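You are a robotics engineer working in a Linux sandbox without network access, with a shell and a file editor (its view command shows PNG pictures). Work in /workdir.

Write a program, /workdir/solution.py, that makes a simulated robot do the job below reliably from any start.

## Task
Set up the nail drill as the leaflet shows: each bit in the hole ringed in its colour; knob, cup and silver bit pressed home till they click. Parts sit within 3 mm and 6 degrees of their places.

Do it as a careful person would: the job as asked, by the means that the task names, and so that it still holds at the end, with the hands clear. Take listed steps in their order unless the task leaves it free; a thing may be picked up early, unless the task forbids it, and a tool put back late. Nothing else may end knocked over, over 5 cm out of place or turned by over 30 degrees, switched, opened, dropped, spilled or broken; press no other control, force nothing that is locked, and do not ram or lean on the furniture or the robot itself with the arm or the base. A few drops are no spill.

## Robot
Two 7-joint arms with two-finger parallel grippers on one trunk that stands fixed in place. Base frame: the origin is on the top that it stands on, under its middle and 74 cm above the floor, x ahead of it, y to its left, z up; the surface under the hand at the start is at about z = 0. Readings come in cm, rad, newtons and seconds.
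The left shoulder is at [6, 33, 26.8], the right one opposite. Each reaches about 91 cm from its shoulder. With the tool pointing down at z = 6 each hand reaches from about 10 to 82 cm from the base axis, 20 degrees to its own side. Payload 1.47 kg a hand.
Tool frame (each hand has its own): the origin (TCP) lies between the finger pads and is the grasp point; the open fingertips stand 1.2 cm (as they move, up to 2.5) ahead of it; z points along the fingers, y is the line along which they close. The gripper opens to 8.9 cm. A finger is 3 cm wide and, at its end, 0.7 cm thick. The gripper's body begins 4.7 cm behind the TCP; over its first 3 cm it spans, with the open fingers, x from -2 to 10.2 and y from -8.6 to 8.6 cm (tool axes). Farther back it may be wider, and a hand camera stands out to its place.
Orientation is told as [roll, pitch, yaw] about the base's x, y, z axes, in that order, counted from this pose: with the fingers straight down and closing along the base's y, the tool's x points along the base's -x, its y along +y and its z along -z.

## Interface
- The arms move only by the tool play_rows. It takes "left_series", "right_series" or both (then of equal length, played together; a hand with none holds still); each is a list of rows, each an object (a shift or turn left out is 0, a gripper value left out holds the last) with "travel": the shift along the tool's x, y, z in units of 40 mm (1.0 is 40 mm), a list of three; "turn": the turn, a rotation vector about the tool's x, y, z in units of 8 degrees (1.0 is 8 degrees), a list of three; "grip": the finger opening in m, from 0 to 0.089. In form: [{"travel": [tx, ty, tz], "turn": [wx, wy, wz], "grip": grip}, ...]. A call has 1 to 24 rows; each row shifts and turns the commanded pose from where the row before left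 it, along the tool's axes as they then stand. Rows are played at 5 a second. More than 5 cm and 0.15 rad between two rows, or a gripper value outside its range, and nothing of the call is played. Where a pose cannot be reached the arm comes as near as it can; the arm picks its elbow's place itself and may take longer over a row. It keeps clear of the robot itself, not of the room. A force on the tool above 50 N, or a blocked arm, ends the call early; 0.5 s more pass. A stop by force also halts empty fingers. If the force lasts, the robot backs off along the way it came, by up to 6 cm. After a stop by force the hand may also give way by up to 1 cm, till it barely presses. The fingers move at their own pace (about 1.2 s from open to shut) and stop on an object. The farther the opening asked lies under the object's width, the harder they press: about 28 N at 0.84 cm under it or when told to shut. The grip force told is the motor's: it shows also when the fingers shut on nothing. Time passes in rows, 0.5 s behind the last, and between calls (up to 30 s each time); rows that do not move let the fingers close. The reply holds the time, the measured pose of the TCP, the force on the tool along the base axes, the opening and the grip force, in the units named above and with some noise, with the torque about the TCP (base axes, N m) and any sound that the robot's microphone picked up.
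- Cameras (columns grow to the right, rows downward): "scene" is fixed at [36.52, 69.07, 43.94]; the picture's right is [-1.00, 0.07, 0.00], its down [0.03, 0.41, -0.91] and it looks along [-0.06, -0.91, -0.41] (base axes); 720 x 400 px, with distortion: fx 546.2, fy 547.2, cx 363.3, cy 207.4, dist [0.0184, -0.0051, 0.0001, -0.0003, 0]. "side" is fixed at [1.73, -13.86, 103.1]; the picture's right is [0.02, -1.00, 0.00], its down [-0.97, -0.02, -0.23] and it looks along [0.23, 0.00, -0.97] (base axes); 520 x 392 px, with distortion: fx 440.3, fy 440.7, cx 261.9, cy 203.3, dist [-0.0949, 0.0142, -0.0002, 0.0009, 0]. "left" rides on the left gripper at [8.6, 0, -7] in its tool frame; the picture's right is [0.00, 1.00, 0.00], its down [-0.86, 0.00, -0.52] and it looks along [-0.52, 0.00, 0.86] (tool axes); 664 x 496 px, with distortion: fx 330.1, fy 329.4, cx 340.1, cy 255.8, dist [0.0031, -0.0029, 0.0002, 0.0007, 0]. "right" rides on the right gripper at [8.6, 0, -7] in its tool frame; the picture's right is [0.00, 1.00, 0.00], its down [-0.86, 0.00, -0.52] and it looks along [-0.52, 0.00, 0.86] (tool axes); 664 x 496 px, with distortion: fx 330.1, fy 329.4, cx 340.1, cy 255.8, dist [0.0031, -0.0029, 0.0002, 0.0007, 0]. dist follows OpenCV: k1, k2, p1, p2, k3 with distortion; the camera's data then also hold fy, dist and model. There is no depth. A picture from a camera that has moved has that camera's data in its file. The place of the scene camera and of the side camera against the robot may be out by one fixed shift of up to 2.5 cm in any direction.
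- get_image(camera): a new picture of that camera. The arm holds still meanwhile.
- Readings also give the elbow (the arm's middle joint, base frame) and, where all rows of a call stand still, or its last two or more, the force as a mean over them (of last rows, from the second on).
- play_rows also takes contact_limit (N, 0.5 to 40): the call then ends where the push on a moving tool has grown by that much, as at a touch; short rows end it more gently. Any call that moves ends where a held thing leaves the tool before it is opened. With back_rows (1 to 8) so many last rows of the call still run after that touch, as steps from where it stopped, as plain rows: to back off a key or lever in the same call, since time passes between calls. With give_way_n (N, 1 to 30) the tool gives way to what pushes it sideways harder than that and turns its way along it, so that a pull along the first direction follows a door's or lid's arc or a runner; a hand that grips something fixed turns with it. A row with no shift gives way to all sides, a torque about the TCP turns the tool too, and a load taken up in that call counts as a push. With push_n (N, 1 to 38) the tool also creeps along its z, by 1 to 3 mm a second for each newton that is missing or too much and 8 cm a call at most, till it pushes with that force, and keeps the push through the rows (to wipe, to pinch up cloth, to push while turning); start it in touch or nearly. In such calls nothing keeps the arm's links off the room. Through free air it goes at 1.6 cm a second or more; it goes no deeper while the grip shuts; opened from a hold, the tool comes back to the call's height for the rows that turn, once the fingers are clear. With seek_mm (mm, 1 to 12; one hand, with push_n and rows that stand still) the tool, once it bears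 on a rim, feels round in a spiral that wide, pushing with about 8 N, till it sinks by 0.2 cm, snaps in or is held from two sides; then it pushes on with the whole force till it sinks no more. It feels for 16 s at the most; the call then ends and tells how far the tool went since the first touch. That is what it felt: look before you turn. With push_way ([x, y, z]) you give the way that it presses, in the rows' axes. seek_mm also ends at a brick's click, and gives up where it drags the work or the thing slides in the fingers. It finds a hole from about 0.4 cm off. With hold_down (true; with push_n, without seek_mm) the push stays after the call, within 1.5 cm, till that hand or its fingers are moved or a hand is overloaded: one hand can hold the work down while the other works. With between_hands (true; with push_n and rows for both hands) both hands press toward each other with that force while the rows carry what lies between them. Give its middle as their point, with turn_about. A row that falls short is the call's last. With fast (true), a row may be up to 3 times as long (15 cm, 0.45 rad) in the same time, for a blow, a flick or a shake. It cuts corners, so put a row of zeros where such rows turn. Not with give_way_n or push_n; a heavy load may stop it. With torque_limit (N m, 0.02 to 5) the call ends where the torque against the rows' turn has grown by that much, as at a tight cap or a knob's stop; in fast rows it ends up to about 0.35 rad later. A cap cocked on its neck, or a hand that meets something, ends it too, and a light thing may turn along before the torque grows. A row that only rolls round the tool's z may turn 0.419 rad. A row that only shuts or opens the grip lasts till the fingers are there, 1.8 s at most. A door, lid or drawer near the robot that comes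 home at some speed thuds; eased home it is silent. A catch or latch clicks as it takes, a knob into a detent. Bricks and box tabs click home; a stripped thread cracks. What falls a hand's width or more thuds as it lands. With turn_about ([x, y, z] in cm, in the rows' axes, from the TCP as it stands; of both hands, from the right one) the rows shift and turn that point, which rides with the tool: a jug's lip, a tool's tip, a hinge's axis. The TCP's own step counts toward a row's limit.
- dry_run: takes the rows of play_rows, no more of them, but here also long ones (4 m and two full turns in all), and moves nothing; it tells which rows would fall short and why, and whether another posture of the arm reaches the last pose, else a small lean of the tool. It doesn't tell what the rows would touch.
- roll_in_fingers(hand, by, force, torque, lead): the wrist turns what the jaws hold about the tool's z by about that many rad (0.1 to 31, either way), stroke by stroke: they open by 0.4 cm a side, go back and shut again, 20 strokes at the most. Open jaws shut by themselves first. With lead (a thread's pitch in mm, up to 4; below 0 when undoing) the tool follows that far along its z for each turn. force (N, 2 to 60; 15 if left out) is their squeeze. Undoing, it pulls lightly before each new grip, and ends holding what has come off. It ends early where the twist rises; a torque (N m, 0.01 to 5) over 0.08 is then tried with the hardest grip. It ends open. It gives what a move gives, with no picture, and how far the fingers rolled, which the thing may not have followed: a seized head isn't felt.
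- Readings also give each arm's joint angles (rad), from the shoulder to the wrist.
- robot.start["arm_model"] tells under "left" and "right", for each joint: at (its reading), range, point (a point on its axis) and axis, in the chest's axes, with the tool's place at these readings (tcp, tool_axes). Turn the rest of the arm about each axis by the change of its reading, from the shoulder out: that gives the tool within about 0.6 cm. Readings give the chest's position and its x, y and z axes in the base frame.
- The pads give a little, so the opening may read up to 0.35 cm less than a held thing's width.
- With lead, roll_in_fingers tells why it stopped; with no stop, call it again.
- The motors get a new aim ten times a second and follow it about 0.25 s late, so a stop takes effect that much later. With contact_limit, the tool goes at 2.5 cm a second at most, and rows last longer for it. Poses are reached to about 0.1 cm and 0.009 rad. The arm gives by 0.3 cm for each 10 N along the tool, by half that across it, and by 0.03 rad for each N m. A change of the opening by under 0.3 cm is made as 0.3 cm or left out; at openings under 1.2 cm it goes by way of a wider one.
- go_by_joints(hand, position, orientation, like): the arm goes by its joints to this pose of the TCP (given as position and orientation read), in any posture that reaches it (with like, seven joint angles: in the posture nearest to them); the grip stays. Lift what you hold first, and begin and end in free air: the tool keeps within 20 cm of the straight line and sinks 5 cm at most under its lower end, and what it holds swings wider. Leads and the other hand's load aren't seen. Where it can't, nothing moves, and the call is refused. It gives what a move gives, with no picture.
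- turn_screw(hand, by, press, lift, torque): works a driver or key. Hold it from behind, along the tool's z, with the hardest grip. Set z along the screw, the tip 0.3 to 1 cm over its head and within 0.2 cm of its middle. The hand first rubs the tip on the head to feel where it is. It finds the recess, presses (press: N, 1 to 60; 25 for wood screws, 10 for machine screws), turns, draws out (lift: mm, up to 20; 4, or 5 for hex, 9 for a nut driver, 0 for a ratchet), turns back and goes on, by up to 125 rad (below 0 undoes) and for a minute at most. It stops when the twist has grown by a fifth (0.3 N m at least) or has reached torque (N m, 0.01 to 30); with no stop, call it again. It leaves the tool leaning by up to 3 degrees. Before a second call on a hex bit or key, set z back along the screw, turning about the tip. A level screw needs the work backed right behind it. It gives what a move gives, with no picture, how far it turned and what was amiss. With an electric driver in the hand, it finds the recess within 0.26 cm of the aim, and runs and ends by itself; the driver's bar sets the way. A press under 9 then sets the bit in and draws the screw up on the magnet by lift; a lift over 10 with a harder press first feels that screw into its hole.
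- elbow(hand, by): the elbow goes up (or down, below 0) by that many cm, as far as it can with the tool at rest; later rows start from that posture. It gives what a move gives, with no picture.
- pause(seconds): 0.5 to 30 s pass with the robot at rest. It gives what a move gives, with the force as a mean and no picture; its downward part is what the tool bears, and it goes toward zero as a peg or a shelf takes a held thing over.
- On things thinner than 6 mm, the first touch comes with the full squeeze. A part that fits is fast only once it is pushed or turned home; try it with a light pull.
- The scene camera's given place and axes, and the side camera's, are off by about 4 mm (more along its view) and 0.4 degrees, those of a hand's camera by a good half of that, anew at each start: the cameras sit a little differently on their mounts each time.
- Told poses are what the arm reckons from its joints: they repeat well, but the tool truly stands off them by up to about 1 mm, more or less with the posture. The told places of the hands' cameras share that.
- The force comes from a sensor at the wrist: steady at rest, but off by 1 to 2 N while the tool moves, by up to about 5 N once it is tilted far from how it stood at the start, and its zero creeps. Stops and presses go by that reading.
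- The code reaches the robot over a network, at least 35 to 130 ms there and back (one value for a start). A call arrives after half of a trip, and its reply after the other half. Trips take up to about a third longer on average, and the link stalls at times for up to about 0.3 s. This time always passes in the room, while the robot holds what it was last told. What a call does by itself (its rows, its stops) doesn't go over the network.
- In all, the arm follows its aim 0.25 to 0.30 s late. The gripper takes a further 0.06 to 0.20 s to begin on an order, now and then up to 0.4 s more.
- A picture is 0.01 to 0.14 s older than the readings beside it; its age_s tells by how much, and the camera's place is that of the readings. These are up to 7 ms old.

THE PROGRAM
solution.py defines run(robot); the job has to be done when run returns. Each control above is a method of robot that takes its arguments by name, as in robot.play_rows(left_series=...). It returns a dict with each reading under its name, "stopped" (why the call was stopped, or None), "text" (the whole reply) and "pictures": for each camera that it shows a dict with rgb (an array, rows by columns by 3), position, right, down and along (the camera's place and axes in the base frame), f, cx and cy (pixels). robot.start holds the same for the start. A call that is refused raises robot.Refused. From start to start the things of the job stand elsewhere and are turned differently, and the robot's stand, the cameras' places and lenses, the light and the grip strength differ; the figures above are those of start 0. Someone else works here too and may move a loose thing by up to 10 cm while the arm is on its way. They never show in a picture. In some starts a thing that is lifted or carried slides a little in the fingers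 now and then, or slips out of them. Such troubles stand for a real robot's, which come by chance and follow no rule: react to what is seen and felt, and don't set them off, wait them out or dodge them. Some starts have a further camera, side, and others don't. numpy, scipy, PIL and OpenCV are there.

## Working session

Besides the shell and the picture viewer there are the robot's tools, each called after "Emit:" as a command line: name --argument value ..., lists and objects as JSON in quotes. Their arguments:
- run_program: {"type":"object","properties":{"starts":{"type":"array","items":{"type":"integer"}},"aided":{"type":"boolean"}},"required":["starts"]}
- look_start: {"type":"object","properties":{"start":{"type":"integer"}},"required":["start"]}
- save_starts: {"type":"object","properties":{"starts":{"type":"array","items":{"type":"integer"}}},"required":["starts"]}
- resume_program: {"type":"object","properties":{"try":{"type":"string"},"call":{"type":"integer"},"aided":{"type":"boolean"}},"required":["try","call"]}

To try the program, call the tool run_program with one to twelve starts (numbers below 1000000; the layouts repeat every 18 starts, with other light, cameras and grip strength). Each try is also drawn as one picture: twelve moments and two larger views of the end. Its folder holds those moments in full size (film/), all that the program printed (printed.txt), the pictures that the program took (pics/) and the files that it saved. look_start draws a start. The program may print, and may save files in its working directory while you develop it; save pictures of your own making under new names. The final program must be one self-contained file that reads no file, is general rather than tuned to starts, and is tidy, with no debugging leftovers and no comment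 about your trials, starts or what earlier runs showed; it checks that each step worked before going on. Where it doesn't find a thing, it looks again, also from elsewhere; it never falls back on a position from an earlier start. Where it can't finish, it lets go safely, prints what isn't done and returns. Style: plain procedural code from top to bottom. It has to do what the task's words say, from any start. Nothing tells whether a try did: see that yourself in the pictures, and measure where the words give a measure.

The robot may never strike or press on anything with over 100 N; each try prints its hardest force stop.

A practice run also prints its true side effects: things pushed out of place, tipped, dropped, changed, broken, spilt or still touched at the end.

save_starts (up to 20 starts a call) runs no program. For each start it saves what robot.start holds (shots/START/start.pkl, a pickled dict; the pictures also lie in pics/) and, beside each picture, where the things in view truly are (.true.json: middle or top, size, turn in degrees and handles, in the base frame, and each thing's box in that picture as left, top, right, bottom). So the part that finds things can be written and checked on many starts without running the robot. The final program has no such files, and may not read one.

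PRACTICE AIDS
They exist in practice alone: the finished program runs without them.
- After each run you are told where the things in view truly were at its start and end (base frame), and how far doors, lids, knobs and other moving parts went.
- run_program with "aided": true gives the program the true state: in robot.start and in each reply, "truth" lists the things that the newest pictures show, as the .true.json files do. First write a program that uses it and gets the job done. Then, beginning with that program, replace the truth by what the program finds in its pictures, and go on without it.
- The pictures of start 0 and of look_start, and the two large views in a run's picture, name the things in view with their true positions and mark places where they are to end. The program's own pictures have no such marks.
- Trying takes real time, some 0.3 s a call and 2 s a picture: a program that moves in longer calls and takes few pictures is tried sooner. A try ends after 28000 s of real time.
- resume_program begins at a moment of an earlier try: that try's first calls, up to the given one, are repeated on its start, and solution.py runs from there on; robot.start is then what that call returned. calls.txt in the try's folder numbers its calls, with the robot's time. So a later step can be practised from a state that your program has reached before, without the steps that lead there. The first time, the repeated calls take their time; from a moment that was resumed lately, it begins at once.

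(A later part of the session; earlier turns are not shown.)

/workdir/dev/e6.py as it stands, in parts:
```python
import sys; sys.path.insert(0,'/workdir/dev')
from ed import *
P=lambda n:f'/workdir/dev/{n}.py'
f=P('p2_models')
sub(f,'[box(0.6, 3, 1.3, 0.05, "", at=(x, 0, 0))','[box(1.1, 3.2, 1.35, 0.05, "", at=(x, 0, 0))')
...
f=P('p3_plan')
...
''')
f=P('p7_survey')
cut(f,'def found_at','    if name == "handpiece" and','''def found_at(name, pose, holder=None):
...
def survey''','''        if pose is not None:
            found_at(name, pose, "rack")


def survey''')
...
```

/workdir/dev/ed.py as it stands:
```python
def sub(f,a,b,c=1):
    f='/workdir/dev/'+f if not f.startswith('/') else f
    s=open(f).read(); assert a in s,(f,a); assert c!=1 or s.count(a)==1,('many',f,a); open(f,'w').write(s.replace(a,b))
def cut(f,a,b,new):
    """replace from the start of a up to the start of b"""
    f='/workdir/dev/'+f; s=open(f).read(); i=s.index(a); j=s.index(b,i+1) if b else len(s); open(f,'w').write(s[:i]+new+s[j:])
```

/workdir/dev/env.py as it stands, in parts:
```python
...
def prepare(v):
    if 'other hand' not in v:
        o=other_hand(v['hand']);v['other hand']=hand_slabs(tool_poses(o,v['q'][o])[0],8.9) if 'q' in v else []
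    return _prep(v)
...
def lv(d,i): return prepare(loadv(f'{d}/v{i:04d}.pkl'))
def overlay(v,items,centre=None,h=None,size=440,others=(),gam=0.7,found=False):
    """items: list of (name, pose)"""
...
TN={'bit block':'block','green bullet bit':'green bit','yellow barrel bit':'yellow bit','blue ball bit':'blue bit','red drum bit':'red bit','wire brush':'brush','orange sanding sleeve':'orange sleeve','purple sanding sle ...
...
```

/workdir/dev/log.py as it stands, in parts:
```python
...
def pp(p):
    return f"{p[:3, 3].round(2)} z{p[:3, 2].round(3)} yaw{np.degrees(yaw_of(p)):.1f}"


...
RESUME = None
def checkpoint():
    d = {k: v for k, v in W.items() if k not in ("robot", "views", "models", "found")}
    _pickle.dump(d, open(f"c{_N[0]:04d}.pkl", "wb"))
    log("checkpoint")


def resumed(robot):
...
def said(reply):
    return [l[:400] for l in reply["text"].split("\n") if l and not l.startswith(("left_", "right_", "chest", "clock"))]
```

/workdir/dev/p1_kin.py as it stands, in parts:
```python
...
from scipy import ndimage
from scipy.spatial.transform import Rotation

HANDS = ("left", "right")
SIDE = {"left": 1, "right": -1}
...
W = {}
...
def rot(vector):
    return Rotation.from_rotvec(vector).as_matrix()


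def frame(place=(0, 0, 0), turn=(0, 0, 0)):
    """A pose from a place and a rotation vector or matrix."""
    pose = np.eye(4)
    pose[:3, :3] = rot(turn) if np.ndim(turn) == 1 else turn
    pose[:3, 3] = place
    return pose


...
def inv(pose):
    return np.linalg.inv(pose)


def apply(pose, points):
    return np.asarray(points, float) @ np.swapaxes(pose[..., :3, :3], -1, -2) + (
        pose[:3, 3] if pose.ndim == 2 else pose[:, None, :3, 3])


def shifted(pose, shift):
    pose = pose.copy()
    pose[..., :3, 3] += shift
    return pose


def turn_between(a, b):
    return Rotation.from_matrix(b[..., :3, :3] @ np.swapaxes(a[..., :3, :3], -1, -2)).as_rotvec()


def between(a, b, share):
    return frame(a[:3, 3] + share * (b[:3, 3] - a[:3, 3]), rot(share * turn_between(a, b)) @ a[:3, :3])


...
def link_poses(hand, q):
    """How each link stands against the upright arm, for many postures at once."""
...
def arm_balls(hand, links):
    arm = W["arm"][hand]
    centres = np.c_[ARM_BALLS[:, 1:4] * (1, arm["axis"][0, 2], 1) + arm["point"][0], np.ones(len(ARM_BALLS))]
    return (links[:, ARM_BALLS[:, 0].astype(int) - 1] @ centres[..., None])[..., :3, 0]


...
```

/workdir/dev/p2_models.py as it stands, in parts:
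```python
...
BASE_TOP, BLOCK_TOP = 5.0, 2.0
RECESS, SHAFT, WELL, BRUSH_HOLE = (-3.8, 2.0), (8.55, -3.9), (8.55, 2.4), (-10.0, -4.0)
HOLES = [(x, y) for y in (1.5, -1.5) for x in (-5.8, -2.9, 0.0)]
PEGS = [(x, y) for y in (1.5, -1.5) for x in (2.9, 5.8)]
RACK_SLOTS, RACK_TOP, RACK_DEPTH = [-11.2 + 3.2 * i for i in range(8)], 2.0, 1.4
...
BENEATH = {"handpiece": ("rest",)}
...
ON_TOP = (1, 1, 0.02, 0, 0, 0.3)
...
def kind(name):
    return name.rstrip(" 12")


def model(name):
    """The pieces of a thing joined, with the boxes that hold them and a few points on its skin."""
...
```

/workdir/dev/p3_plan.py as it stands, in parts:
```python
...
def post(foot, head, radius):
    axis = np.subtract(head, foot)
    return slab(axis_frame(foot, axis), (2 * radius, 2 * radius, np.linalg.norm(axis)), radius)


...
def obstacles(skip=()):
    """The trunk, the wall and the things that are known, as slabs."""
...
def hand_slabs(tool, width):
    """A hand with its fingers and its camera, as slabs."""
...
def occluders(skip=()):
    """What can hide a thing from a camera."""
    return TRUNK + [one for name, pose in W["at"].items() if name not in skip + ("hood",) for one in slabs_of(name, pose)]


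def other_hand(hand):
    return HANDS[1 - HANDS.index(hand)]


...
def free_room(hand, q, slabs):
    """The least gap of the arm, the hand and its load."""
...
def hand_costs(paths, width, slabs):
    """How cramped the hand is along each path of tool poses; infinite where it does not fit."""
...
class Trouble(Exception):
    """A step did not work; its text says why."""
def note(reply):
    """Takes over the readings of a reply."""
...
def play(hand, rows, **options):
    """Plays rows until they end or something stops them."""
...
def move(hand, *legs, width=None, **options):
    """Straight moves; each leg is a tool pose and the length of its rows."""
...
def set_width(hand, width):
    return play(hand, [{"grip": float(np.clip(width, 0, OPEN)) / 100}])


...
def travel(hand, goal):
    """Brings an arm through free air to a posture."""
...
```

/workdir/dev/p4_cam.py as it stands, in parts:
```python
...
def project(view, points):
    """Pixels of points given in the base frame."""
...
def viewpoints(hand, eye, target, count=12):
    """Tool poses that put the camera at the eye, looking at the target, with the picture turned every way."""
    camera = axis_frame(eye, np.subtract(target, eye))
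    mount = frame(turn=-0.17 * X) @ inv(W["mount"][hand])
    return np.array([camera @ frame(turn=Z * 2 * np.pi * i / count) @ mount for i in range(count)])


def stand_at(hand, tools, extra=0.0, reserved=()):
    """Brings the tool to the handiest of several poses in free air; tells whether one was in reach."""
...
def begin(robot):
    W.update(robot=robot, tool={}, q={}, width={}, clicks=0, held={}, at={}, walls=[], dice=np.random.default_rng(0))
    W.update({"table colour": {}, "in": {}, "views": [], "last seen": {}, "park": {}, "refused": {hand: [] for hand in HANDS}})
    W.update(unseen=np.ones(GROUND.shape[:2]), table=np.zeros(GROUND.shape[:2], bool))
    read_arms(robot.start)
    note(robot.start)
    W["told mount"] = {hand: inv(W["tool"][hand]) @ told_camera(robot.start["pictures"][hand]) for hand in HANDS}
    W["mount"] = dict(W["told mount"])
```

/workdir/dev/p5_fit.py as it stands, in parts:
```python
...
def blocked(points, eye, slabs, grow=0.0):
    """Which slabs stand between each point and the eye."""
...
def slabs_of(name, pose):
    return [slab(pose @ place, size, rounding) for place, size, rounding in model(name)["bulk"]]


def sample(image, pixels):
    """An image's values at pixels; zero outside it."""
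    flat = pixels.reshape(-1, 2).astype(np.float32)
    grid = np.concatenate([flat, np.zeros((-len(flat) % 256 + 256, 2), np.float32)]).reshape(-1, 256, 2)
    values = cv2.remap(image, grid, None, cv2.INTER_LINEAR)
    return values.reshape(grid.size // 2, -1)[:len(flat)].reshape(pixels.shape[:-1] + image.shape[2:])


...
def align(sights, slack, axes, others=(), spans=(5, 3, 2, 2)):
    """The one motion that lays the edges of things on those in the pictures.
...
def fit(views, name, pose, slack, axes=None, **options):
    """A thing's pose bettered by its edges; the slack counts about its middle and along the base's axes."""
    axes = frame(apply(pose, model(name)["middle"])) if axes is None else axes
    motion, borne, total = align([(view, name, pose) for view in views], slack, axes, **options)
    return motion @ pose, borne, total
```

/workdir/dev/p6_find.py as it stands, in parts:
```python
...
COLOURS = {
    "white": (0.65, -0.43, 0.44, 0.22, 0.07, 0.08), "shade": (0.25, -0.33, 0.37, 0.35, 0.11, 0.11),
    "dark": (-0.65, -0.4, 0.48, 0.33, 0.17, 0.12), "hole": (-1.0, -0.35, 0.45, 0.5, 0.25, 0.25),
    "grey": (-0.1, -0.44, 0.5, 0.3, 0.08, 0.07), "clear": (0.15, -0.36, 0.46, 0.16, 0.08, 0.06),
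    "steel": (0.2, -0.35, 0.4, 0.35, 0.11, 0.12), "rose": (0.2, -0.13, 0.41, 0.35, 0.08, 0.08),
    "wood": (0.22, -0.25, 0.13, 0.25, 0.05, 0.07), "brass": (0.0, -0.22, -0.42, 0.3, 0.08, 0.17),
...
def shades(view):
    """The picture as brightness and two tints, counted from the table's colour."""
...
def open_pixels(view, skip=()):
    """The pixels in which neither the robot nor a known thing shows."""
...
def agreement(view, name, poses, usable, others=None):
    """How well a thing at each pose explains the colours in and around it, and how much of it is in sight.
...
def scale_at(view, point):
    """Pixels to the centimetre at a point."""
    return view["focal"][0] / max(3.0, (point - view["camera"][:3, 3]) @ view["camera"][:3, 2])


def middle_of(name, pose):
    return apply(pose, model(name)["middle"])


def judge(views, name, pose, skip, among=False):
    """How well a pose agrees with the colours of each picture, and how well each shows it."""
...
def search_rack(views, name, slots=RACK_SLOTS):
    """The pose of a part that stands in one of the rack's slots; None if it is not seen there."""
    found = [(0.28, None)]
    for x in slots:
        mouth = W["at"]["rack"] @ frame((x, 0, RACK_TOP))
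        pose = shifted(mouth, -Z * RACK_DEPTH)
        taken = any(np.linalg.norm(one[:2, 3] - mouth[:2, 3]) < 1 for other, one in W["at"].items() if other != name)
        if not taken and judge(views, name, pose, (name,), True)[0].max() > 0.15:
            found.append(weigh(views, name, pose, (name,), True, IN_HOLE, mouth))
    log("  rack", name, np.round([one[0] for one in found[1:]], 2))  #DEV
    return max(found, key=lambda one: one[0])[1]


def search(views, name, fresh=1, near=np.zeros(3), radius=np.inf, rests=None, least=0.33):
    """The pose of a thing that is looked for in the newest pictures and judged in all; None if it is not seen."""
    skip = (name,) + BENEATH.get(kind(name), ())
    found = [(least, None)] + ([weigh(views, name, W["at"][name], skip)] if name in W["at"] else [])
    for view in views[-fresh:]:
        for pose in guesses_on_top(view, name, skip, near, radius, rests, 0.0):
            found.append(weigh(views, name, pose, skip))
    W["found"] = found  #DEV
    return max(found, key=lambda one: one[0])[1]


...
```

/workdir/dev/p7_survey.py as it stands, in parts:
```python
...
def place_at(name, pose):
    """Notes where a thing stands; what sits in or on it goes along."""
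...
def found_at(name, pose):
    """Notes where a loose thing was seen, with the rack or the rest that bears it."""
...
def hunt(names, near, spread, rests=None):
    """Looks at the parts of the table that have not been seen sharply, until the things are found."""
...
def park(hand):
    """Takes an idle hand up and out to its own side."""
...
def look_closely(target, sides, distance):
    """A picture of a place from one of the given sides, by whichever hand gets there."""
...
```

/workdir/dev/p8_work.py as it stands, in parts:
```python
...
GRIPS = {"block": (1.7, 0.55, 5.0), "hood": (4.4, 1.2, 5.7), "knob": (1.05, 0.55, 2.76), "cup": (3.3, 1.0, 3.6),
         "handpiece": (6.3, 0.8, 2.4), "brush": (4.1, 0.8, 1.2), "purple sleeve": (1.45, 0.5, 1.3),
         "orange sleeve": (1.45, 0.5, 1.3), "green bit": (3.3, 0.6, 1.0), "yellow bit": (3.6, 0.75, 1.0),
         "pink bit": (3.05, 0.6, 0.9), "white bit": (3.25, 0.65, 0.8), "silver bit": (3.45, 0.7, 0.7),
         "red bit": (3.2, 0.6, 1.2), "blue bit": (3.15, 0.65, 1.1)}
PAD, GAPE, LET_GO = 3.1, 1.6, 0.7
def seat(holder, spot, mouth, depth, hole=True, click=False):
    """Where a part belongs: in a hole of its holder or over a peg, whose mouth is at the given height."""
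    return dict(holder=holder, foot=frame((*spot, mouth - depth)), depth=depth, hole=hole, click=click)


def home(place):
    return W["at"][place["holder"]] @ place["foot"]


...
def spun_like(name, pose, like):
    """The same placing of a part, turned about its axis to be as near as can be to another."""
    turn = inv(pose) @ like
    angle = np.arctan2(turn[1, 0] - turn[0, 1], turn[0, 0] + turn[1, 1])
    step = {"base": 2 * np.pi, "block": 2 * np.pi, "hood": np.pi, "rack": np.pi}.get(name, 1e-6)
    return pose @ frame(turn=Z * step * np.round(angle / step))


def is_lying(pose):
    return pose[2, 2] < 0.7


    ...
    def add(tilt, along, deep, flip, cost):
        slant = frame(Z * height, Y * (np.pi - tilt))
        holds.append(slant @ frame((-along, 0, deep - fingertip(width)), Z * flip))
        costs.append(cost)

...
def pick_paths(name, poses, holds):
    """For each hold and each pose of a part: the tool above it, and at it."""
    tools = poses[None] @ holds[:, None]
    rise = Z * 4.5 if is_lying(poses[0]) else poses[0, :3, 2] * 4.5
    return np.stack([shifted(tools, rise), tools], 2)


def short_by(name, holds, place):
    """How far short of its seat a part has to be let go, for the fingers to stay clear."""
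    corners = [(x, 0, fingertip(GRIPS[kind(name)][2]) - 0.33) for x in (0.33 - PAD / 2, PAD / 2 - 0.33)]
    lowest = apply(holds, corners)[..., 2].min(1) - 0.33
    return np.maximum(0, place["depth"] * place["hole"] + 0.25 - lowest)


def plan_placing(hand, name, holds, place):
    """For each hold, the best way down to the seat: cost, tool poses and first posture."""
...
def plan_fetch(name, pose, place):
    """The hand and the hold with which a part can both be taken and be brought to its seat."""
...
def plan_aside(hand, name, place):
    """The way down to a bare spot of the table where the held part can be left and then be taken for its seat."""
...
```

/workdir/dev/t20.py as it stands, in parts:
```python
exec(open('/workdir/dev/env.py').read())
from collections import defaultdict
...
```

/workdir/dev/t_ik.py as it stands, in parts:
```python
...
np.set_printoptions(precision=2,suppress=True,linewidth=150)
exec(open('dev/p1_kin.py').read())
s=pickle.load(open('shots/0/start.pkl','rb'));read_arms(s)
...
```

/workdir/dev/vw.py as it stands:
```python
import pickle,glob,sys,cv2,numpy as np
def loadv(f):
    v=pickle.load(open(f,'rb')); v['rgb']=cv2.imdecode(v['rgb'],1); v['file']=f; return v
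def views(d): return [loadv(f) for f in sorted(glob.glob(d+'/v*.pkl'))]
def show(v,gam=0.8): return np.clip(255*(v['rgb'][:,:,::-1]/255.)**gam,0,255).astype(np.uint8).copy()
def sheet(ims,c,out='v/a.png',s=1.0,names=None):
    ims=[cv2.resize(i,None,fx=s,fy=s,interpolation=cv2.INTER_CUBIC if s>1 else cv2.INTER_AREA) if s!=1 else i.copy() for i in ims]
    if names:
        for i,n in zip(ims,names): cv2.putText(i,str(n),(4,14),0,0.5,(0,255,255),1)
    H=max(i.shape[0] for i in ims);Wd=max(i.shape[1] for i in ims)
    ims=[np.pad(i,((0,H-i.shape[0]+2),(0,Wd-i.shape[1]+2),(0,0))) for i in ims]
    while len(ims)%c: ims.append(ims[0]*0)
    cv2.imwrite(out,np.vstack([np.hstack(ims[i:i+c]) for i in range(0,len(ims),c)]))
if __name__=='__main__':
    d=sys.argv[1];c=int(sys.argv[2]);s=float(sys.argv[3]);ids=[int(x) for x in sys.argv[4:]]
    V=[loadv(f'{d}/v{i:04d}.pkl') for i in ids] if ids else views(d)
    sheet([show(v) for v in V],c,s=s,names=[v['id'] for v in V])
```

```bash
cd /workdir && sed -i "s#    f='/workdir/dev/'+f; s=open(f).read(); i=#    f='/workdir/dev/'+f if not f.startswith('/') else f; s=open(f).read(); i=#" dev/ed.py && python3 - <<'E'
s=open('/workdir/dev/e6.py').read()
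i=s.index("f=P('p2_models')"); j=s.index("f=P('p7_survey')")
exec(s[:i]+s[j:])
E
cat > dev/p9_job.py <<'E'


# ---------------------------------------------------------------- taking a part

def review(view, wanted):
    """Measures the wanted part anew, and follows any other thing that has been moved."""
    for name, pose in list(W["at"].items()):
        if name not in W["in"] and name not in (wanted, "leaflet", "rest"):
            skip = (name,) + BENEATH.get(name, ())
            score, weight = judge([view], name, pose, skip)
            if weight[0] > 1 and (score[0] < 0.2 or name == W["in"].get(wanted)):
                moved = search([view], name, near=middle_of(name, pose), radius=11, least=0.45)
                log("review", name, score, weight, pp(pose), "->", None if moved is None else pp(moved))  #DEV
                if moved is not None:
                    found_at(name, moved)
    middle, holder, pose = middle_of(wanted, W["at"][wanted]), W["in"].get(wanted), None
    if holder == "rack":
        along = apply(inv(W["at"]["rack"]), middle)[0]
        pose = search_rack([view], wanted, [min(RACK_SLOTS, key=lambda x: abs(x - along))])
    for radius in (2, 11):
        if pose is None:
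            holder, pose = None, search([view], wanted, near=middle, radius=radius)
    log("recheck", wanted, round(max(one[0] for one in W["found"]), 2), pp(W["at"][wanted]), "->", None if pose is None else pp(pose))  #DEV
    if pose is None:
        forget(wanted, middle)
        raise Trouble(f"the {wanted} is not where it was")
    found_at(wanted, pose, holder)


def forget(name, near):
    W["at"].pop(name, None)
    W["in"].pop(name, None)
    W["last seen"][name], W["views"] = near, []
    W["unseen"][:] = 1


def is_held(hand, name):
    return abs(W["width"][hand] - GRIPS[kind(name)][2] + 0.1) < 0.45


def fetch(name, place):
    """Takes up a part so that it can be brought to its place."""
    width = GRIPS[kind(name)][2]
    for _ in range(4):
        plan = plan_fetch(name, W["at"][name], place)
        if plan["cost"] > 9:
            plan = min(plan, plan_fetch(name, W["at"][name], None), key=lambda one: one["cost"] + 5 * (one is not plan))
        hand = plan["hand"]
        log("plan", name, hand, round(plan["cost"], 1), pp(plan["hold"]))  #DEV
        if not np.isfinite(plan["cost"]):
            raise Trouble(f"there is no way to take the {name}")
        park(other_hand(hand))
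        if abs(W["width"][hand] - width - GAPE) > 0.3:
            set_width(hand, width + GAPE)
        travel(hand, plan["q"])
        review(look(hand), name)
        pose = spun_like(name, W["at"][name], plan["path"][1] @ inv(plan["hold"]))
        path = pick_paths(name, pose[None], plan["hold"][None])[0]
        near = np.linalg.norm(path[0, 1, :3, 3] - plan["path"][1, :3, 3]) < 1.5
        if near and np.linalg.norm(turn_between(path[0, 1], plan["path"][1])) < 0.2 and np.isfinite(
                hand_costs(path, width + GAPE, obstacles((name,)))[0]):
            break
    else:
        raise Trouble(f"the {name} cannot be come at")
    above, tool = path[0]
    touch = is_lying(pose) and width < 2
    move(hand, (between(above, tool, 0.25), 1.5))
    reply = move(hand, (shifted(tool, Z * 0.6), 0.5), (shifted(tool, Z * -0.4 * touch), 0.12 if touch else 0.2), contact_limit=5)
    log("pick landing", W["tool"][hand][:3, 3] - tool[:3, 3])  #DEV
    if W["tool"][hand][2, 3] > tool[2, 3] + 0.4:
        move(hand, (above, 1.5))
        raise Trouble(f"the fingers met something over the {name}: {reply['stopped']}")
    grip = inv(W["tool"][hand]) @ pose
    set_width(hand, 0)
    if not is_held(hand, name):
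        set_width(hand, width + GAPE)
        move(hand, (above, 1.5))
        raise Trouble(f"the fingers did not close on the {name}")
    W["held"][hand] = name, between(inv(plan["hold"]), grip, 0.5)
    del W["at"][name]
    W["in"].pop(name, None)
    rise = above[:3, 3] - tool[:3, 3]
    steady(move(hand, (shifted(W["tool"][hand], 0.35 * rise), 0.5), (shifted(W["tool"][hand], rise), 1.5)), name)


def steady(reply, name):
    if reply["stopped"]:
        raise Trouble(f"stopped with the {name}: {reply['stopped']}")


def rise_clear(hand, height):
    """Straight up, slowly at first."""
    tool = W["tool"][hand]
    move(hand, (shifted(tool, Z * 1.5), 0.5), (shifted(tool, Z * height), 1.5))


def lay_aside(hand, name, place):
    """Leaves the held part on the table, where it can be taken in a better way."""
    plan = plan_aside(hand, name, place)
    if not np.isfinite(plan["cost"]):
        raise Trouble(f"there is no room to lay the {name} down")
    log("aside", name, round(plan["cost"], 1), pp(plan["path"][1]))  #DEV
    park(other_hand(hand))
    travel(hand, plan["q"])
    set_down(hand, plan["path"][1])


def set_down(hand, tool):
    """Lowers the held part until it touches, and leaves it there."""
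    move(hand, (shifted(tool, Z * 0.7), 0.4), (shifted(tool, Z * -0.5), 0.12), contact_limit=4)
    name, grip = W["held"].pop(hand)
    found_at(name, W["tool"][hand] @ grip)
    set_width(hand, GRIPS[kind(name)][2] + LET_GO)
    rise_clear(hand, 5)


# ---------------------------------------------------------------- measuring a part against its seat

def watch(hand, name, place):
    """Brings the other hand's camera to where it sees the part and its seat from a second side."""
    low, high = (tool_for(hand, place, height) for height in (0, place["depth"] + 0.7))
    pose, mouth = high @ W["held"][hand][1], apply(home(place), Z * place["depth"])
    own = (high @ W["mount"][hand])[:3, 3] - mouth
    distance = 18 + 1.1 * model(name)["reach"]
    slabs, eyes, costs = hand_slabs(high, W["width"][hand]) + occluders(), [], []
    points = np.vstack([pose[:3, 3], mouth + 0.2 * Z, apply(pose, model(name)["skin"])])
    for bearing in np.arange(20) * np.pi / 10:
        for rise, farther in ((0.35, 0), (0.55, 0), (0.8, 0), (0.45, 8), (0.7, 8)):
            eyes.append(mouth + (distance + farther) * (rot(Z * bearing) @ rot(-Y * rise) @ X))
            unseen = blocked(points, eyes[-1], slabs).any(1)
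            across = abs(np.sin(bearing - np.arctan2(own[1], own[0])))
            costs.append(6 * unseen[2:].mean() + 4 * unseen[:2].sum() + 5 * (1 - across) ** 1.5 + farther / 5)
    tools = np.concatenate([viewpoints(other_hand(hand), eye, mouth + 1.5 * Z, 8) for eye in eyes])
    sink = low[:3, 3] - W["tool"][hand][:3, 3]
    wrist = arm_balls(hand, link_poses(hand, W["q"][hand]))[0, 17:]
    reserved = hand_slabs(low, W["width"][hand]) + [post(ball + sink - 4 * Z, ball, 4.5) for ball in wrist]
    crossed = np.maximum(0, SIDE[hand] * (apply(tools, [-25 * Z])[:, 0, 1] - mouth[1]))
    if not stand_at(other_hand(hand), tools, np.repeat(costs, 8) + crossed / 8, reserved):
        print(f"the {name} is watched by one camera only")
    log("watch cost", round(costs[np.linalg.norm(np.array(eyes) - (W["tool"][other_hand(hand)] @ W["mount"][other_hand(hand)])[:3, 3], axis=1).argmin()], 1), "of", round(min(costs), 1))  #DEV


def tool_for(hand, place, height, aim=(0, 0)):
    """The tool pose that holds the part square over its seat, at a height."""
    name, grip = W["held"][hand]
    return spun_like(name, home(place), W["tool"][hand] @ grip) @ frame((*aim, height)) @ inv(grip)


def height_over(hand, place):
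    return (inv(home(place)) @ W["tool"][hand] @ W["held"][hand][1])[2, 3]


def track(views, name, pose, axes, slack, stray, others, tries):
    """Fits a thing from its expected pose and from others round it; gives the best and how well that is borne out.

    Slack tells how far it is likely to be off along and about the axes, and stray how far after a mishap.
    """
    found = []
    for count in range(tries):
        off = W["dice"].normal(0, stray) * (count > 1)
        start = axes @ frame(off[:3], off[3:]) @ inv(axes) @ pose
        fitted, borne, total = fit(views, name, start, np.divide(stray if count else slack, 3), axes,
                                   others=others, spans=(10, 6, 3, 2))
        colour, seen = np.array([agreement(view, name, fitted[None], 0 * open_pixels(view), others) for view in views])[..., 0].T
        score = borne * (colour @ seen / (seen.sum() + 0.01)) ** 0.5 * min(1, total / 60)
        change = inv(axes) @ fitted @ inv(pose) @ axes
        surprise = np.sum((np.r_[change[:3, 3], turn_between(np.eye(4), change)] / np.add(slack, 0.003)) ** 2)
        found.append((score * (0.8 + 0.2 * np.exp(-surprise / 8)) * (0.95 if count else 1), score, fitted, count, borne, total))
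        if count == 0 and found[0][0] > 0.72:
            break
    best = max(found, key=lambda one: one[0])
    log("    track", name, np.round([best[1], best[4], best[5]], 2), "try", best[3], "first", round(found[0][1], 2), "moved", (inv(axes) @ best[2] @ inv(pose) @ axes)[:3, 3], np.degrees(turn_between(pose, best[2]) @ axes[:3, :3]))  #DEV
    return best[2], best[1]


def look_at_seat(hand, name, place, pose):
    """Pictures of both hands' cameras, brought into accord by how each shows the part's holder."""
    holder, views = place["holder"], [{**look(one), "shadow": 0.8} for one in (hand, other_hand(hand))]
    others = occluders((holder, name)) + (slabs_of(name, pose) if name != "hood" else [])
    axes = W["at"][holder] @ frame(model(holder)["middle"])
    slack = np.array((0.2, 0.2, 0.15, 0, 0, 0.02 * (holder != "cup")) if holder != "handpiece" else (0.2, 0.2, 0.2, 0.03, 0.03, 0))
    seen, score = track(views, holder, W["at"][holder], axes, slack, 3 * slack, others, 5)
    if score < 0.25:
        seen = search(views, "base", 2, W["at"]["base"][:3, 3], 11)
        if seen is not None:
            found_at("base", seen)
        raise Trouble(f"the {holder} is not where it was")
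    mouth = seen @ place["foot"] @ frame(Z * place["depth"])
    own, other = (align([(view, holder, seen)], (0.06, 0.06, 0.06, 0.002, 0.002, 0.002), mouth, others, (4, 3, 2))[0]
                  for view in views)
    shift = (own @ mouth - mouth)[:3, 3]
    place_at(holder, shifted(seen, shift))
    views[1]["camera"] = shifted(inv(other) @ views[1]["camera"], shift)
    log("    view shifts", shift, (other @ mouth - mouth)[:3, 3])  #DEV
    return views


def measure_grip(hand, place):
    """Finds how the part sits in the fingers; tells how far its foot is off the seat's axis."""
    name, grip = W["held"][hand]
    if not is_held(hand, name):
        raise Trouble(f"the {name} left the fingers")
    pose, angular = W["tool"][hand] @ grip, name in ("block", "hood")
    views = look_at_seat(hand, name, place, pose)
    axes, slack = pose @ frame(Z * GRIPS[kind(name)][0]), (0.1, 0.06, 0.1, 0.02, 0.035, 0.015 * angular)
    for stray, tries in (((0.3, 0.15, 0.4, 0.06, 0.1, 0.03 * angular), 12), ((0.7, 0.15, 0.8, 0.15, 0.45, 0.03 * angular), 40)):
        seen, score = track(views, name, pose, axes, slack, stray, occluders(), tries)
        if score > 0.35:
            pose = seen
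            break
    keep(views, [(name, seen), (place["holder"], W["at"][place["holder"]])])  #DEV
    W["held"][hand] = name, inv(W["tool"][hand]) @ pose
    log("  part vs seat", round(score, 2), pp(inv(home(place)) @ pose))  #DEV
    return np.linalg.norm(apply(inv(home(place)) @ pose, [0 * Z, Z])[:, :2], axis=1).max()


def measure_seated(hand, name, place):
    """Finds a part that has been let go at its seat; tells how high it stands over it."""
    angular = name in ("block", "hood")
    slack, stray = (0.1, 0.1, 0.15, 0.03, 0.03, 0.01 * angular), (0.15, 0.15, 0.5, 0.06, 0.06, 0.02 * angular)
    views = look_at_seat(hand, name, place, W["at"][name])
    axes = W["at"][name] @ frame(Z * place["depth"])
    seen, score = track(views, name, W["at"][name], axes, slack, stray, occluders((name,)), 10)
    keep(views, [(name, seen), (place["holder"], W["at"][place["holder"]])])  #DEV
    log("PLACED", name, round(score, 2), pp(inv(home(place)) @ seen))  #DEV
    offset = inv(home(place)) @ seen
    if score < 0.3 or np.linalg.norm(apply(offset, Z * place["depth"])[:2]) > 0.5:
        forget(name, seen[:3, 3])
        raise Trouble(f"the {name} is not seen in its place")
    W["at"][name] = seen
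    return offset[2, 3] + angular * max(0, 7.5 * abs(offset[2, 0]) - 0.1)


# ---------------------------------------------------------------- putting a part in its place

def bring_over(hand, name, place):
    """Carries a part over its seat, with the other hand watching."""
    for _ in range(3):
        cost, _, q = plan_placing(hand, name, inv(W["held"][hand][1])[None], place)
        if cost[0] > 9:
            break
        park(other_hand(hand))
        travel(hand, q[0])
        watch(hand, name, place)
        measure_grip(hand, place)
        path = np.array([[tool_for(hand, place, place["depth"] + 4.5), tool_for(hand, place, lowest(hand, place))]])
        if np.isfinite(hand_costs(path, W["width"][hand] + LET_GO, obstacles((name,)))[0]):
            return steady(move(hand, (tool_for(hand, place, place["depth"] + 4), 0.8)), name)
    lay_aside(hand, name, place)
    raise Trouble(f"the {name} has to be taken anew")


def lowest(hand, place):
    """How near to its seat the held part can be brought."""
    name, grip = W["held"][hand]
    return short_by(name, inv(grip)[None], place)[0]


def downward(hand, place):
    return (W["tool"][hand][:3, :3].T @ -home(place)[:3, 2]).tolist()


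def insert(hand, name, place):
    """Lowers a part into or onto its seat by feel, aiming anew where it lands on the rim."""
    depth, slim = place["depth"], name.endswith("bit")
    for aim in np.array([(0, 0), (0, 0), (1, 0), (-1, 0), (0, 0.8), (0, -0.8), (0, 0)]) * (0.15 if slim else 0.06):
        for _ in range(3):
            move(hand, (tool_for(hand, place, depth + 0.8), 0.5), contact_limit=6)
            if measure_grip(hand, place) < 0.2:
                break
        end = lowest(hand, place) if lowest(hand, place) > 0.2 else -0.25
        legs = [(depth + 0.35, 0.25), (max(depth - 0.5, end), 0.12)]
        legs += [(height, step) for height, step in ((end + 0.55, 0.3), (end, 0.12)) if height < depth - 0.5]
        move(hand, *[(tool_for(hand, place, height, aim), step) for height, step in legs], contact_limit=7)
        log("  inserted to", round(height_over(hand, place), 2), "short", round(lowest(hand, place), 2), "of", depth, pp(inv(home(place)) @ W["tool"][hand] @ W["held"][hand][1]))  #DEV
        if height_over(hand, place) > depth - 0.3 and is_held(hand, name) and not slim:
            reply = play(hand, [{}] * 4, push_n=8, seek_mm=3, push_way=downward(hand, place))
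            log("  sought to", round(height_over(hand, place), 2), pp(inv(home(place)) @ W["tool"][hand] @ W["held"][hand][1]), said(reply))  #DEV
        if height_over(hand, place) < depth - 0.3 and measure_grip(hand, place) < 0.4 and height_over(hand, place) < depth - 0.2:
            return
        move(hand, (shifted(W["tool"][hand], Z * max(0.3, depth + 0.6 - height_over(hand, place))), 0.4))
    raise Trouble(f"the {name} does not go in")


def deliver(hand, name, place):
    """Brings the held part home, lets go and checks it; one that stands proud is taken hold of again and pushed."""
    bring_over(hand, name, place)
    clicks = W["clicks"]
    insert(hand, name, place)
    for force in (10, 18, 28):
        for push in (25, 37) if place["click"] else (force,):
            if W["clicks"] == clicks if place["click"] else height_over(hand, place) > lowest(hand, place) + 0.2:
                reply = play(hand, [{}] * 8, push_n=push, push_way=downward(hand, place))
                log("  pressed", push, "to", round(height_over(hand, place), 2), said(reply)[1:])  #DEV
        short, grip = lowest(hand, place), W["held"].pop(hand)[1]
        found_at(name, spun_like(name, home(place), W["tool"][hand] @ grip), place["holder"])
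        set_width(hand, GRIPS[kind(name)][2] + LET_GO)
        rise_clear(hand, 6.5 if name in ("hood", "handpiece") else 5)
        proud = measure_seated(hand, name, place)
        if proud < 0.3 and W["clicks"] > clicks if place["click"] else proud < 0.2:
            return
        if force < 28:
            tool = shifted(W["at"][name] @ inv(grip), Z * max(0, short - proud))
            move(hand, (shifted(tool, Z * 3.5), 1.5))
            move(hand, (tool, 0.3), contact_limit=5)
            set_width(hand, 0)
            W["held"][hand] = name, inv(W["tool"][hand]) @ W["at"].pop(name)
    W["faults"].append(f"the {name} is not pressed home")


def recover():
    """Lifts a held part clear after a mishap, and notes if it has left the fingers."""
    for hand, (name, _) in list(W["held"].items()):
        set_width(hand, 0)
        if not is_held(hand, name):
            forget(name, W["tool"][hand][:3, 3])
            del W["held"][hand]
            set_width(hand, GRIPS[kind(name)][2] + GAPE)
        if free_room(hand, W["q"][hand], obstacles((name,)))[0] < 2.5:
            rise_clear(hand, 6)


def set_in(name, place):
    """Gets one part into its place, in several attempts if need be."""
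    for _ in range(6):
        try:
            if not W["held"]:
                hunt([name], W["last seen"].get(name, W["at"]["base"][:3, 3]), 15)
                if name not in W["at"]:
                    return W["faults"].append(f"the {name} is not found")
                fetch(name, place)
            return deliver(next(iter(W["held"])), name, place)
        except Trouble as trouble:
            log("TROUBLE", trouble)  #DEV
            print(trouble)
            recover()
    raise Trouble(f"the {name} could not be set in")


def read_rings():
    """The hole of each bit, by the colours of the rings on the block."""
    block, colours = W["at"]["block"], ["green", "yellow", "pink", "blue", "white", "red"]
    circle = 0.55 * np.array([rot(Z * angle) @ X for angle in np.arange(12) * np.pi / 6])
    rings = apply(block, (np.c_[HOLES, [BLOCK_TOP] * 6][:, None] + circle).reshape(-1, 3))
    for turn in (0, 0.4):
        if look_closely(rings.mean(0), [rot(Z * (turn + i * np.pi / 4)) @ X for i in range(8)], 22):
            view = W["views"][-1]
            pixels = project(view, apply(fit([view], "block", block, ON_TOP)[0] @ inv(block), rings))
            tints = np.median(sample(shades(view), pixels).reshape(6, -1, 3), axis=1)[:, 1:]
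            unlike = np.linalg.norm(tints[:, None] - [COLOURS[colour][1:3] for colour in colours], axis=2)
            holes, chosen = linear_sum_assignment(unlike ** 2)
            log("rings", [colours[i] for i in chosen], unlike[holes, chosen], tints.ravel())  #DEV
            if unlike[holes, chosen].max() < 0.6:
                return {colours[i] + " bit": seat("block", HOLES[hole], BLOCK_TOP, 1.5) for hole, i in zip(holes, chosen)}
    raise Trouble("the rings on the block cannot be read")


def let_go_safely():
    """Puts down whatever is still held."""
    for hand, (name, grip) in list(W["held"].items()):
        try:
            lay_aside(hand, name, None)
        except Trouble:
            set_down(hand, shifted(W["tool"][hand], -Z * apply(W["tool"][hand] @ grip, model(name)["skin"])[:, 2].min()))


SEATS = {"block": seat("base", RECESS, BASE_TOP, 0.6),
         "orange sleeve 1": seat("block", PEGS[0], BLOCK_TOP + 1.4, 1.4, hole=False),
         "purple sleeve 1": seat("block", PEGS[2], BLOCK_TOP + 1.4, 1.4, hole=False),
         "orange sleeve 2": seat("block", PEGS[1], BLOCK_TOP + 1.4, 1.4, hole=False),
         "purple sleeve 2": seat("block", PEGS[3], BLOCK_TOP + 1.4, 1.4, hole=False),
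         "hood": seat("block", (0, 0), BLOCK_TOP, 1.4, hole=False),
         "knob": seat("base", SHAFT, BASE_TOP + 1, 0.95, hole=False, click=True),
         "brush": seat("base", BRUSH_HOLE, BASE_TOP, 1.8),
         "cup": seat("base", WELL, BASE_TOP, 0.8, click=True),
         "handpiece": seat("cup", (0, 0), 4.4, 4),
         "silver bit": seat("handpiece", (0, 0), 12, 1.5, click=True)}
BITS = ["red bit", "blue bit", "green bit", "yellow bit", "pink bit", "white bit"]


def run(robot):
    steps, seats = ["block"] + BITS + list(SEATS)[1:], dict(SEATS)
    if not resumed(robot):  #DEV
        begin(robot)
    else:  #DEV
        steps = W.get("steps") or [name for name in steps if name not in W["done"]]  #DEV
        seats.update(W.get("seats") or {c + " bit": seat("block", HOLES[i], BLOCK_TOP, 1.5) for i, c in enumerate("green yellow pink blue white red".split())}, **SEATS)  #DEV
    try:
        if not RESUME:  #DEV
            survey()
        while steps:
            W["steps"], W["seats"] = steps, seats  #DEV
            checkpoint()  #DEV
            if steps[0] not in seats:
                seats.update(read_rings())
            if seats[steps[0]]["holder"] not in W["at"]:
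                raise Trouble(f"the {steps[0]} has nothing to go into")
            set_in(steps[0], seats[steps[0]])
            steps.pop(0)
        for hand in HANDS:
            park(hand)
    except Trouble as trouble:
        W["faults"].append(str(trouble))
        let_go_safely()
    except Exception:  #DEV
        log(_tb.format_exc())  #DEV
    faults = W["faults"] + [f"the {name} is not set in" for name in steps]
    print("Not done: " + "; ".join(faults) if faults else "The nail drill is set up.")
    log("END", faults[:3], len(faults))  #DEV
E
python3 - <<'E'
import sys; sys.path.insert(0,'/workdir/dev')
from ed import *
sub('p1_kin.py','from scipy.spatial','from scipy.optimize import linear_sum_assignment\nfrom scipy.spatial')
sub('p4_cam.py','clicks=0, held={}','clicks=0, faults=[], held={}')
sub('p6_find.py','''    log("  rack", name''','''    W["found"] = found  #DEV
    log("  rack", name''')
sub('log.py','''        note(robot.start)
    return''','''        W.setdefault("clicks", 0), W.setdefault("faults", [])
        note(robot.start)
    return''')
E
cat > dev/t21.py <<'E'
# replay of grip measurements
exec(open('/workdir/dev/env.py').read())
import re
d='runs/'+sys.argv[1]; W['found']=[]
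def keep(*a): pass
def log(*a):
    if 'track' in a[0] and a[1]==NAME: OUT.append(f"s{a[2][0]:.2f}/{a[2][1]:.2f} t{a[4]} {a[8].round(2)} {a[9][:2].round(1)}")
seats=dict(SEATS,**{c + " bit": seat("block", HOLES[i], BLOCK_TOP, 1.5) for i, c in enumerate("green yellow pink blue white red".split())})
ids=[int(f[-8:-4]) for f in sorted(glob.glob(d+'/v*.pkl'))]
last=None
for i in ids:
    if i+1 not in ids: continue
    a,b=lv(d,i),lv(d,i+1)
    if not a['held'] or a['hand']==b['hand']: continue
    hand=list(a['held'])[0]; NAME=a['held'][hand][0]
    W['mount']=a['mount']; W['at']=dict(a['at'])
    if NAME!=last: W['held']=dict(a['held']); W['in']={}; print(NAME)
    last=NAME; V={v['hand']:v for v in (a,b)}
    for h in HANDS: W['tool'][h]=V[h]['tool']; W['width'][h]=V[h]['width']; W['q'][h]=V[h]['q'][h]
    look=lambda h:V[h]; OUT=[]
    measure_grip(hand,seats[NAME])
    p=W['tool'][hand]@W['held'][hand][1]
    T=[x for x in a['truth'] or [] if TN[x['name']]==kind(NAME) and np.linalg.norm(np.subtract(x['centre'],middle_of(NAME,p)))<1.5]
    print('  ',i,OUT,'foot',W['held'][hand][1][:3,3].round(2),'tilt',np.degrees(np.arccos(p[2,2])).round(1),*[(x['tilt'],(middle_of(NAME,p)-x['centre']).round(2)) for x in T])
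E
python3 dev/t21.py 014_start0
```

```text
green bit
   134 ['s0.66/0.89 t0 [ 0.06 -0.    0.05] [-0.1  0. ]'] foot [-0.06 -0.01  5.15] tilt 0.6 (3, array([ 0.11, -0.12, -0.02]))
   137 ['s0.62/0.88 t0 [-0.01  0.    0.02] [0.1 0.6]'] foot [-0.02  0.01  5.14] tilt 0.8 (5, array([ 0.06, -0.12,  0.  ]))
yellow bit
   155 ['s0.57/0.84 t0 [ 0.03 -0.02  0.02] [-0.4 -0. ]'] foot [-0.03 -0.04  5.34] tilt 0.4 (3, array([ 0.03, -0.06, -0.03]))
   158 ['s0.62/0.88 t0 [-0.02  0.01  0.01] [0.1 0.6]'] foot [ 0.03 -0.03  5.33] tilt 3.4 (0, array([ 0.01, -0.08, -0.  ]))
   161 ['s0.53/0.79 t0 [-0.    0.01 -0.  ] [0.3 0.2]'] foot [0.04 0.01 5.33] tilt 0.7 (3, array([ 0.  , -0.16, -0.02]))
pink bit
   183 ['s0.65/0.85 t0 [ 0.01 -0.    0.05] [-0.6  0.5]'] foot [ 0.01 -0.04  4.9 ] tilt 0.8 (1, array([ 0.  , -0.04, -0.06]))
   186 ['s0.58/0.80 t9 [ 0.04 -0.05 -0.24] [1.1 2.9]'] foot [ 0.13 -0.03  5.14] tilt 4.4 (1, array([-0.03,  0.04, -0.28]))
white bit
   214 ['s0.72/0.89 t0 [0.06 0.01 0.04] [ 0.1 -0.5]'] foot [-0.09  0.01  5.06] tilt 0.4 (1, array([ 0.05, -0.05,  0.06]))
   217 ['s0.67/0.83 t0 [0.01 0.   0.03] [ 0.3 -0.1]'] foot [-0.11  0.03  5.03] tilt 1.4 (1, array([-0.02, -0.08,  0.06]))
   220 ['s0.69/0.86 t0 [ 0.01 -0.    0.01] [ 0.1 -0.2]'] foot [-0.13  0.03  5.02] tilt 1.2 (1, array([-0.04, -0.07,  0.08]))
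orange sleeve 1
   250 ['s0.54/0.91 t7 [ 0.05 -0.02 -0.02] [ 0.5 -4.7]'] foot [-0.54 -0.01  3.38] tilt 4.6 (0, array([-0.02, -0.11,  0.  ]))
   253 ['s0.67/0.91 t0 [ 0.   -0.01  0.  ] [-0.  -0.3]'] foot [-0.55 -0.02  3.38] tilt 2.4 (5, array([ 0.  , -0.07,  0.04]))
purple sleeve 1
   277 ['s0.67/0.83 t1 [ 0.05  0.   -0.07] [ 0.  -4.6]'] foot [-0.16  0.01  3.53] tilt 4.4 (0, array([-0.06, -0.02, -0.06]))
   280 ['s0.63/0.78 t0 [-0.    0.   -0.02] [ 0.  -0.4]'] foot [-0.17  0.01  3.55] tilt 5.4 (10, array([-0.04, -0.1 , -0.08]))
orange sleeve 2
   299 ['s0.62/0.91 t0 [ 0.02  0.   -0.03] [ 0.  -0.8]'] foot [-0.42  0.    3.43] tilt 0.6 (0, array([-0.02, -0.04, -0.05]))
   302 ['s0.71/0.94 t0 [-0.   -0.01 -0.  ] [-0.  -0.7]'] foot [-0.44 -0.    3.43] tilt 3.1 (5, array([ 0.04, -0.06, -0.1 ]))
purple sleeve 2
   328 ['s0.80/0.97 t1 [-0.08  0.01 -0.06] [-0.1 -4.2]'] foot [-0.02  0.01  3.52] tilt 4.1 (1, array([-0.05, -0.09, -0.03]))
   331 ['s0.81/1.00 t1 [-0.1  -0.    0.04] [-0.1 -3.8]'] foot [-0.02  0.    3.48] tilt 3.0 (11, array([ 0.02, -0.06, -0.04]))
hood
   354 ['s0.68/0.95 t0 [ 0.12  0.01 -0.04] [-0.4 -0.2]'] foot [-0.14 -0.02  5.41] tilt 0.5 (0, array([ 0.04, -0.04, -0.04]))
   358 ['s0.57/0.84 t0 [ 0.01 -0.   -0.1 ] [ 0.4 -0.2]'] foot [-0.16  0.01  5.5 ] tilt 0.5 (0, array([-0.02, -0.02, -0.07]))
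   361 ['s0.56/0.84 t0 [-0.    0.    0.02] [-0.1  0. ]'] foot [-0.16  0.01  5.48] tilt 0.7 (1, array([-0.  , -0.  , -0.08]))
knob
   383 ['s0.67/0.84 t0 [ 0.01 -0.    0.01] [ 0.  -0.4]'] foot [ 0.26 -0.    2.96] tilt 0.7 (0, array([-0.03,  0.01,  0.09]))
   386 ['s0.68/0.87 t0 [ 0.01  0.   -0.  ] [-0.  -0.3]'] foot [ 0.24 -0.    2.97] tilt 0.4 (1, array([-0.09, -0.07,  0.04]))
brush
   413 ['s0.63/0.85 t0 [-0.07  0.02  0.04] [0.4 0.3]'] foot [0.09 0.05 5.78] tilt 0.6 (0, array([-0.05, -0.08,  0.01]))
   416 ['s0.60/0.86 t0 [-0.02 -0.01  0.01] [-0.2  0.1]'] foot [0.12 0.02 5.77] tilt 1.3 (1, array([-0.04, -0.04,  0.07]))
cup
   460 ['s0.56/0.66 t0 [-0.19  0.01 -0.14] [0.1 2.4]'] foot [-4.1  -0.01  1.59] tilt 2.5 (0, array([ 0.02, -0.06, -0.39]))
   463 ['s0.58/0.68 t0 [ 0.01  0.   -0.02] [0.1 0.2]'] foot [-4.12 -0.02  1.59] tilt 0.3 (2, array([-0.04, -0.03, -0.36]))
```

```bash
cd /workdir && python3 - <<'E'
exec(open('/workdir/dev/env.py').read())
S={}
for i in (183,250,277,460,383,413,354,214,134,480,507):
    for x in loadv(f'runs/014_start0/v{i:04d}.pkl')['truth']: S[x['name']]=x['size']
print(S)
ims=[]
for i,n in ((186,'pink bit'),(250,'orange sleeve 1'),(277,'purple sleeve 1'),(463,'cup')):
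    a,b=lv('runs/014_start0',i),lv('runs/014_start0',i+1)
    h=list(a['held'])[0]; t=(a if a['hand']==h else b)['tool']; p=t@a['held'][h][1]
    for v in (a,b):
        u=project(v,apply(p,model(n)['skin'])); c=(u.min(0)+u.max(0))/2; hh=np.ptp(u,axis=0).max()*0.7
        ims.append(overlay(v,[],c,hh,size=400,gam=0.55))
sheet(ims,4)
E
```

```text
{'bit block': [15.0, 5.0, 3.4], 'green bullet bit': [1.0, 1.0, 4.7], 'yellow barrel bit': [1.0, 1.0, 4.4], 'pink cone bit': [0.9, 0.9, 4.3], 'blue ball bit': [1.1, 1.1, 3.7], 'white flame bit': [0.8, 0.8, 4.4], 'red drum bit': [1.2, 1.2, 3.7], 'wire brush': [1.2, 1.2, 6.2], 'orange sanding sleeve': [1.3, 1.3, 1.9], 'purple sanding sleeve': [1.3, 1.3, 1.9], 'clear hood': [15.7, 5.7, 5.5], 'drill handpiece': [2.4, 2.4, 12.0], 'speed knob': [2.8, 2.8, 1.7], 'charging cup': [3.6, 3.6, 4.4]}
```

View /workdir/v/a.png

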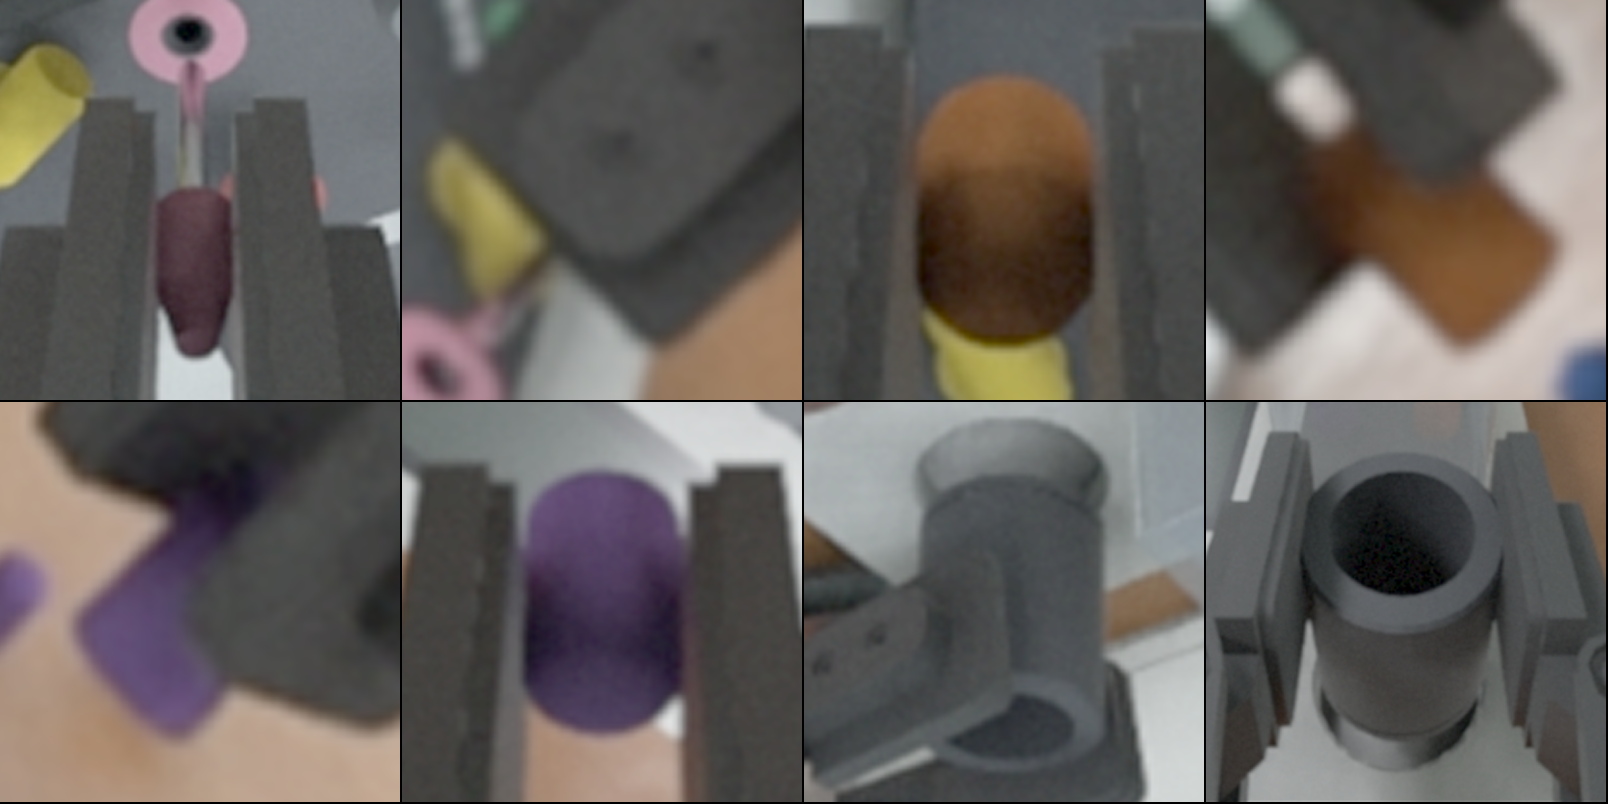

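```bash
cd /workdir && python3 - <<'E'
exec(open('/workdir/dev/env.py').read())
ims=[]
for f in sorted(glob.glob('runs/014_start0/v04[2-7]*.pkl')):
    v=prepare(loadv(f))
    for x in v['truth']:
        if x['name']=='charging cup':
            c=np.array(x['centre']); s=scale_at(v,c); u=project(v,c)
            if s>13 and np.all(np.abs(u-v['centre'])<v['centre']-30):
                im=overlay(v,[],u,3.4*s,size=400,gam=0.5); cv2.putText(im,str(v['id']),(4,14),0,0.5,(0,255,255),1); ims.append(im)
sheet(ims[:12],4)
E
```

```text
(no output)
```

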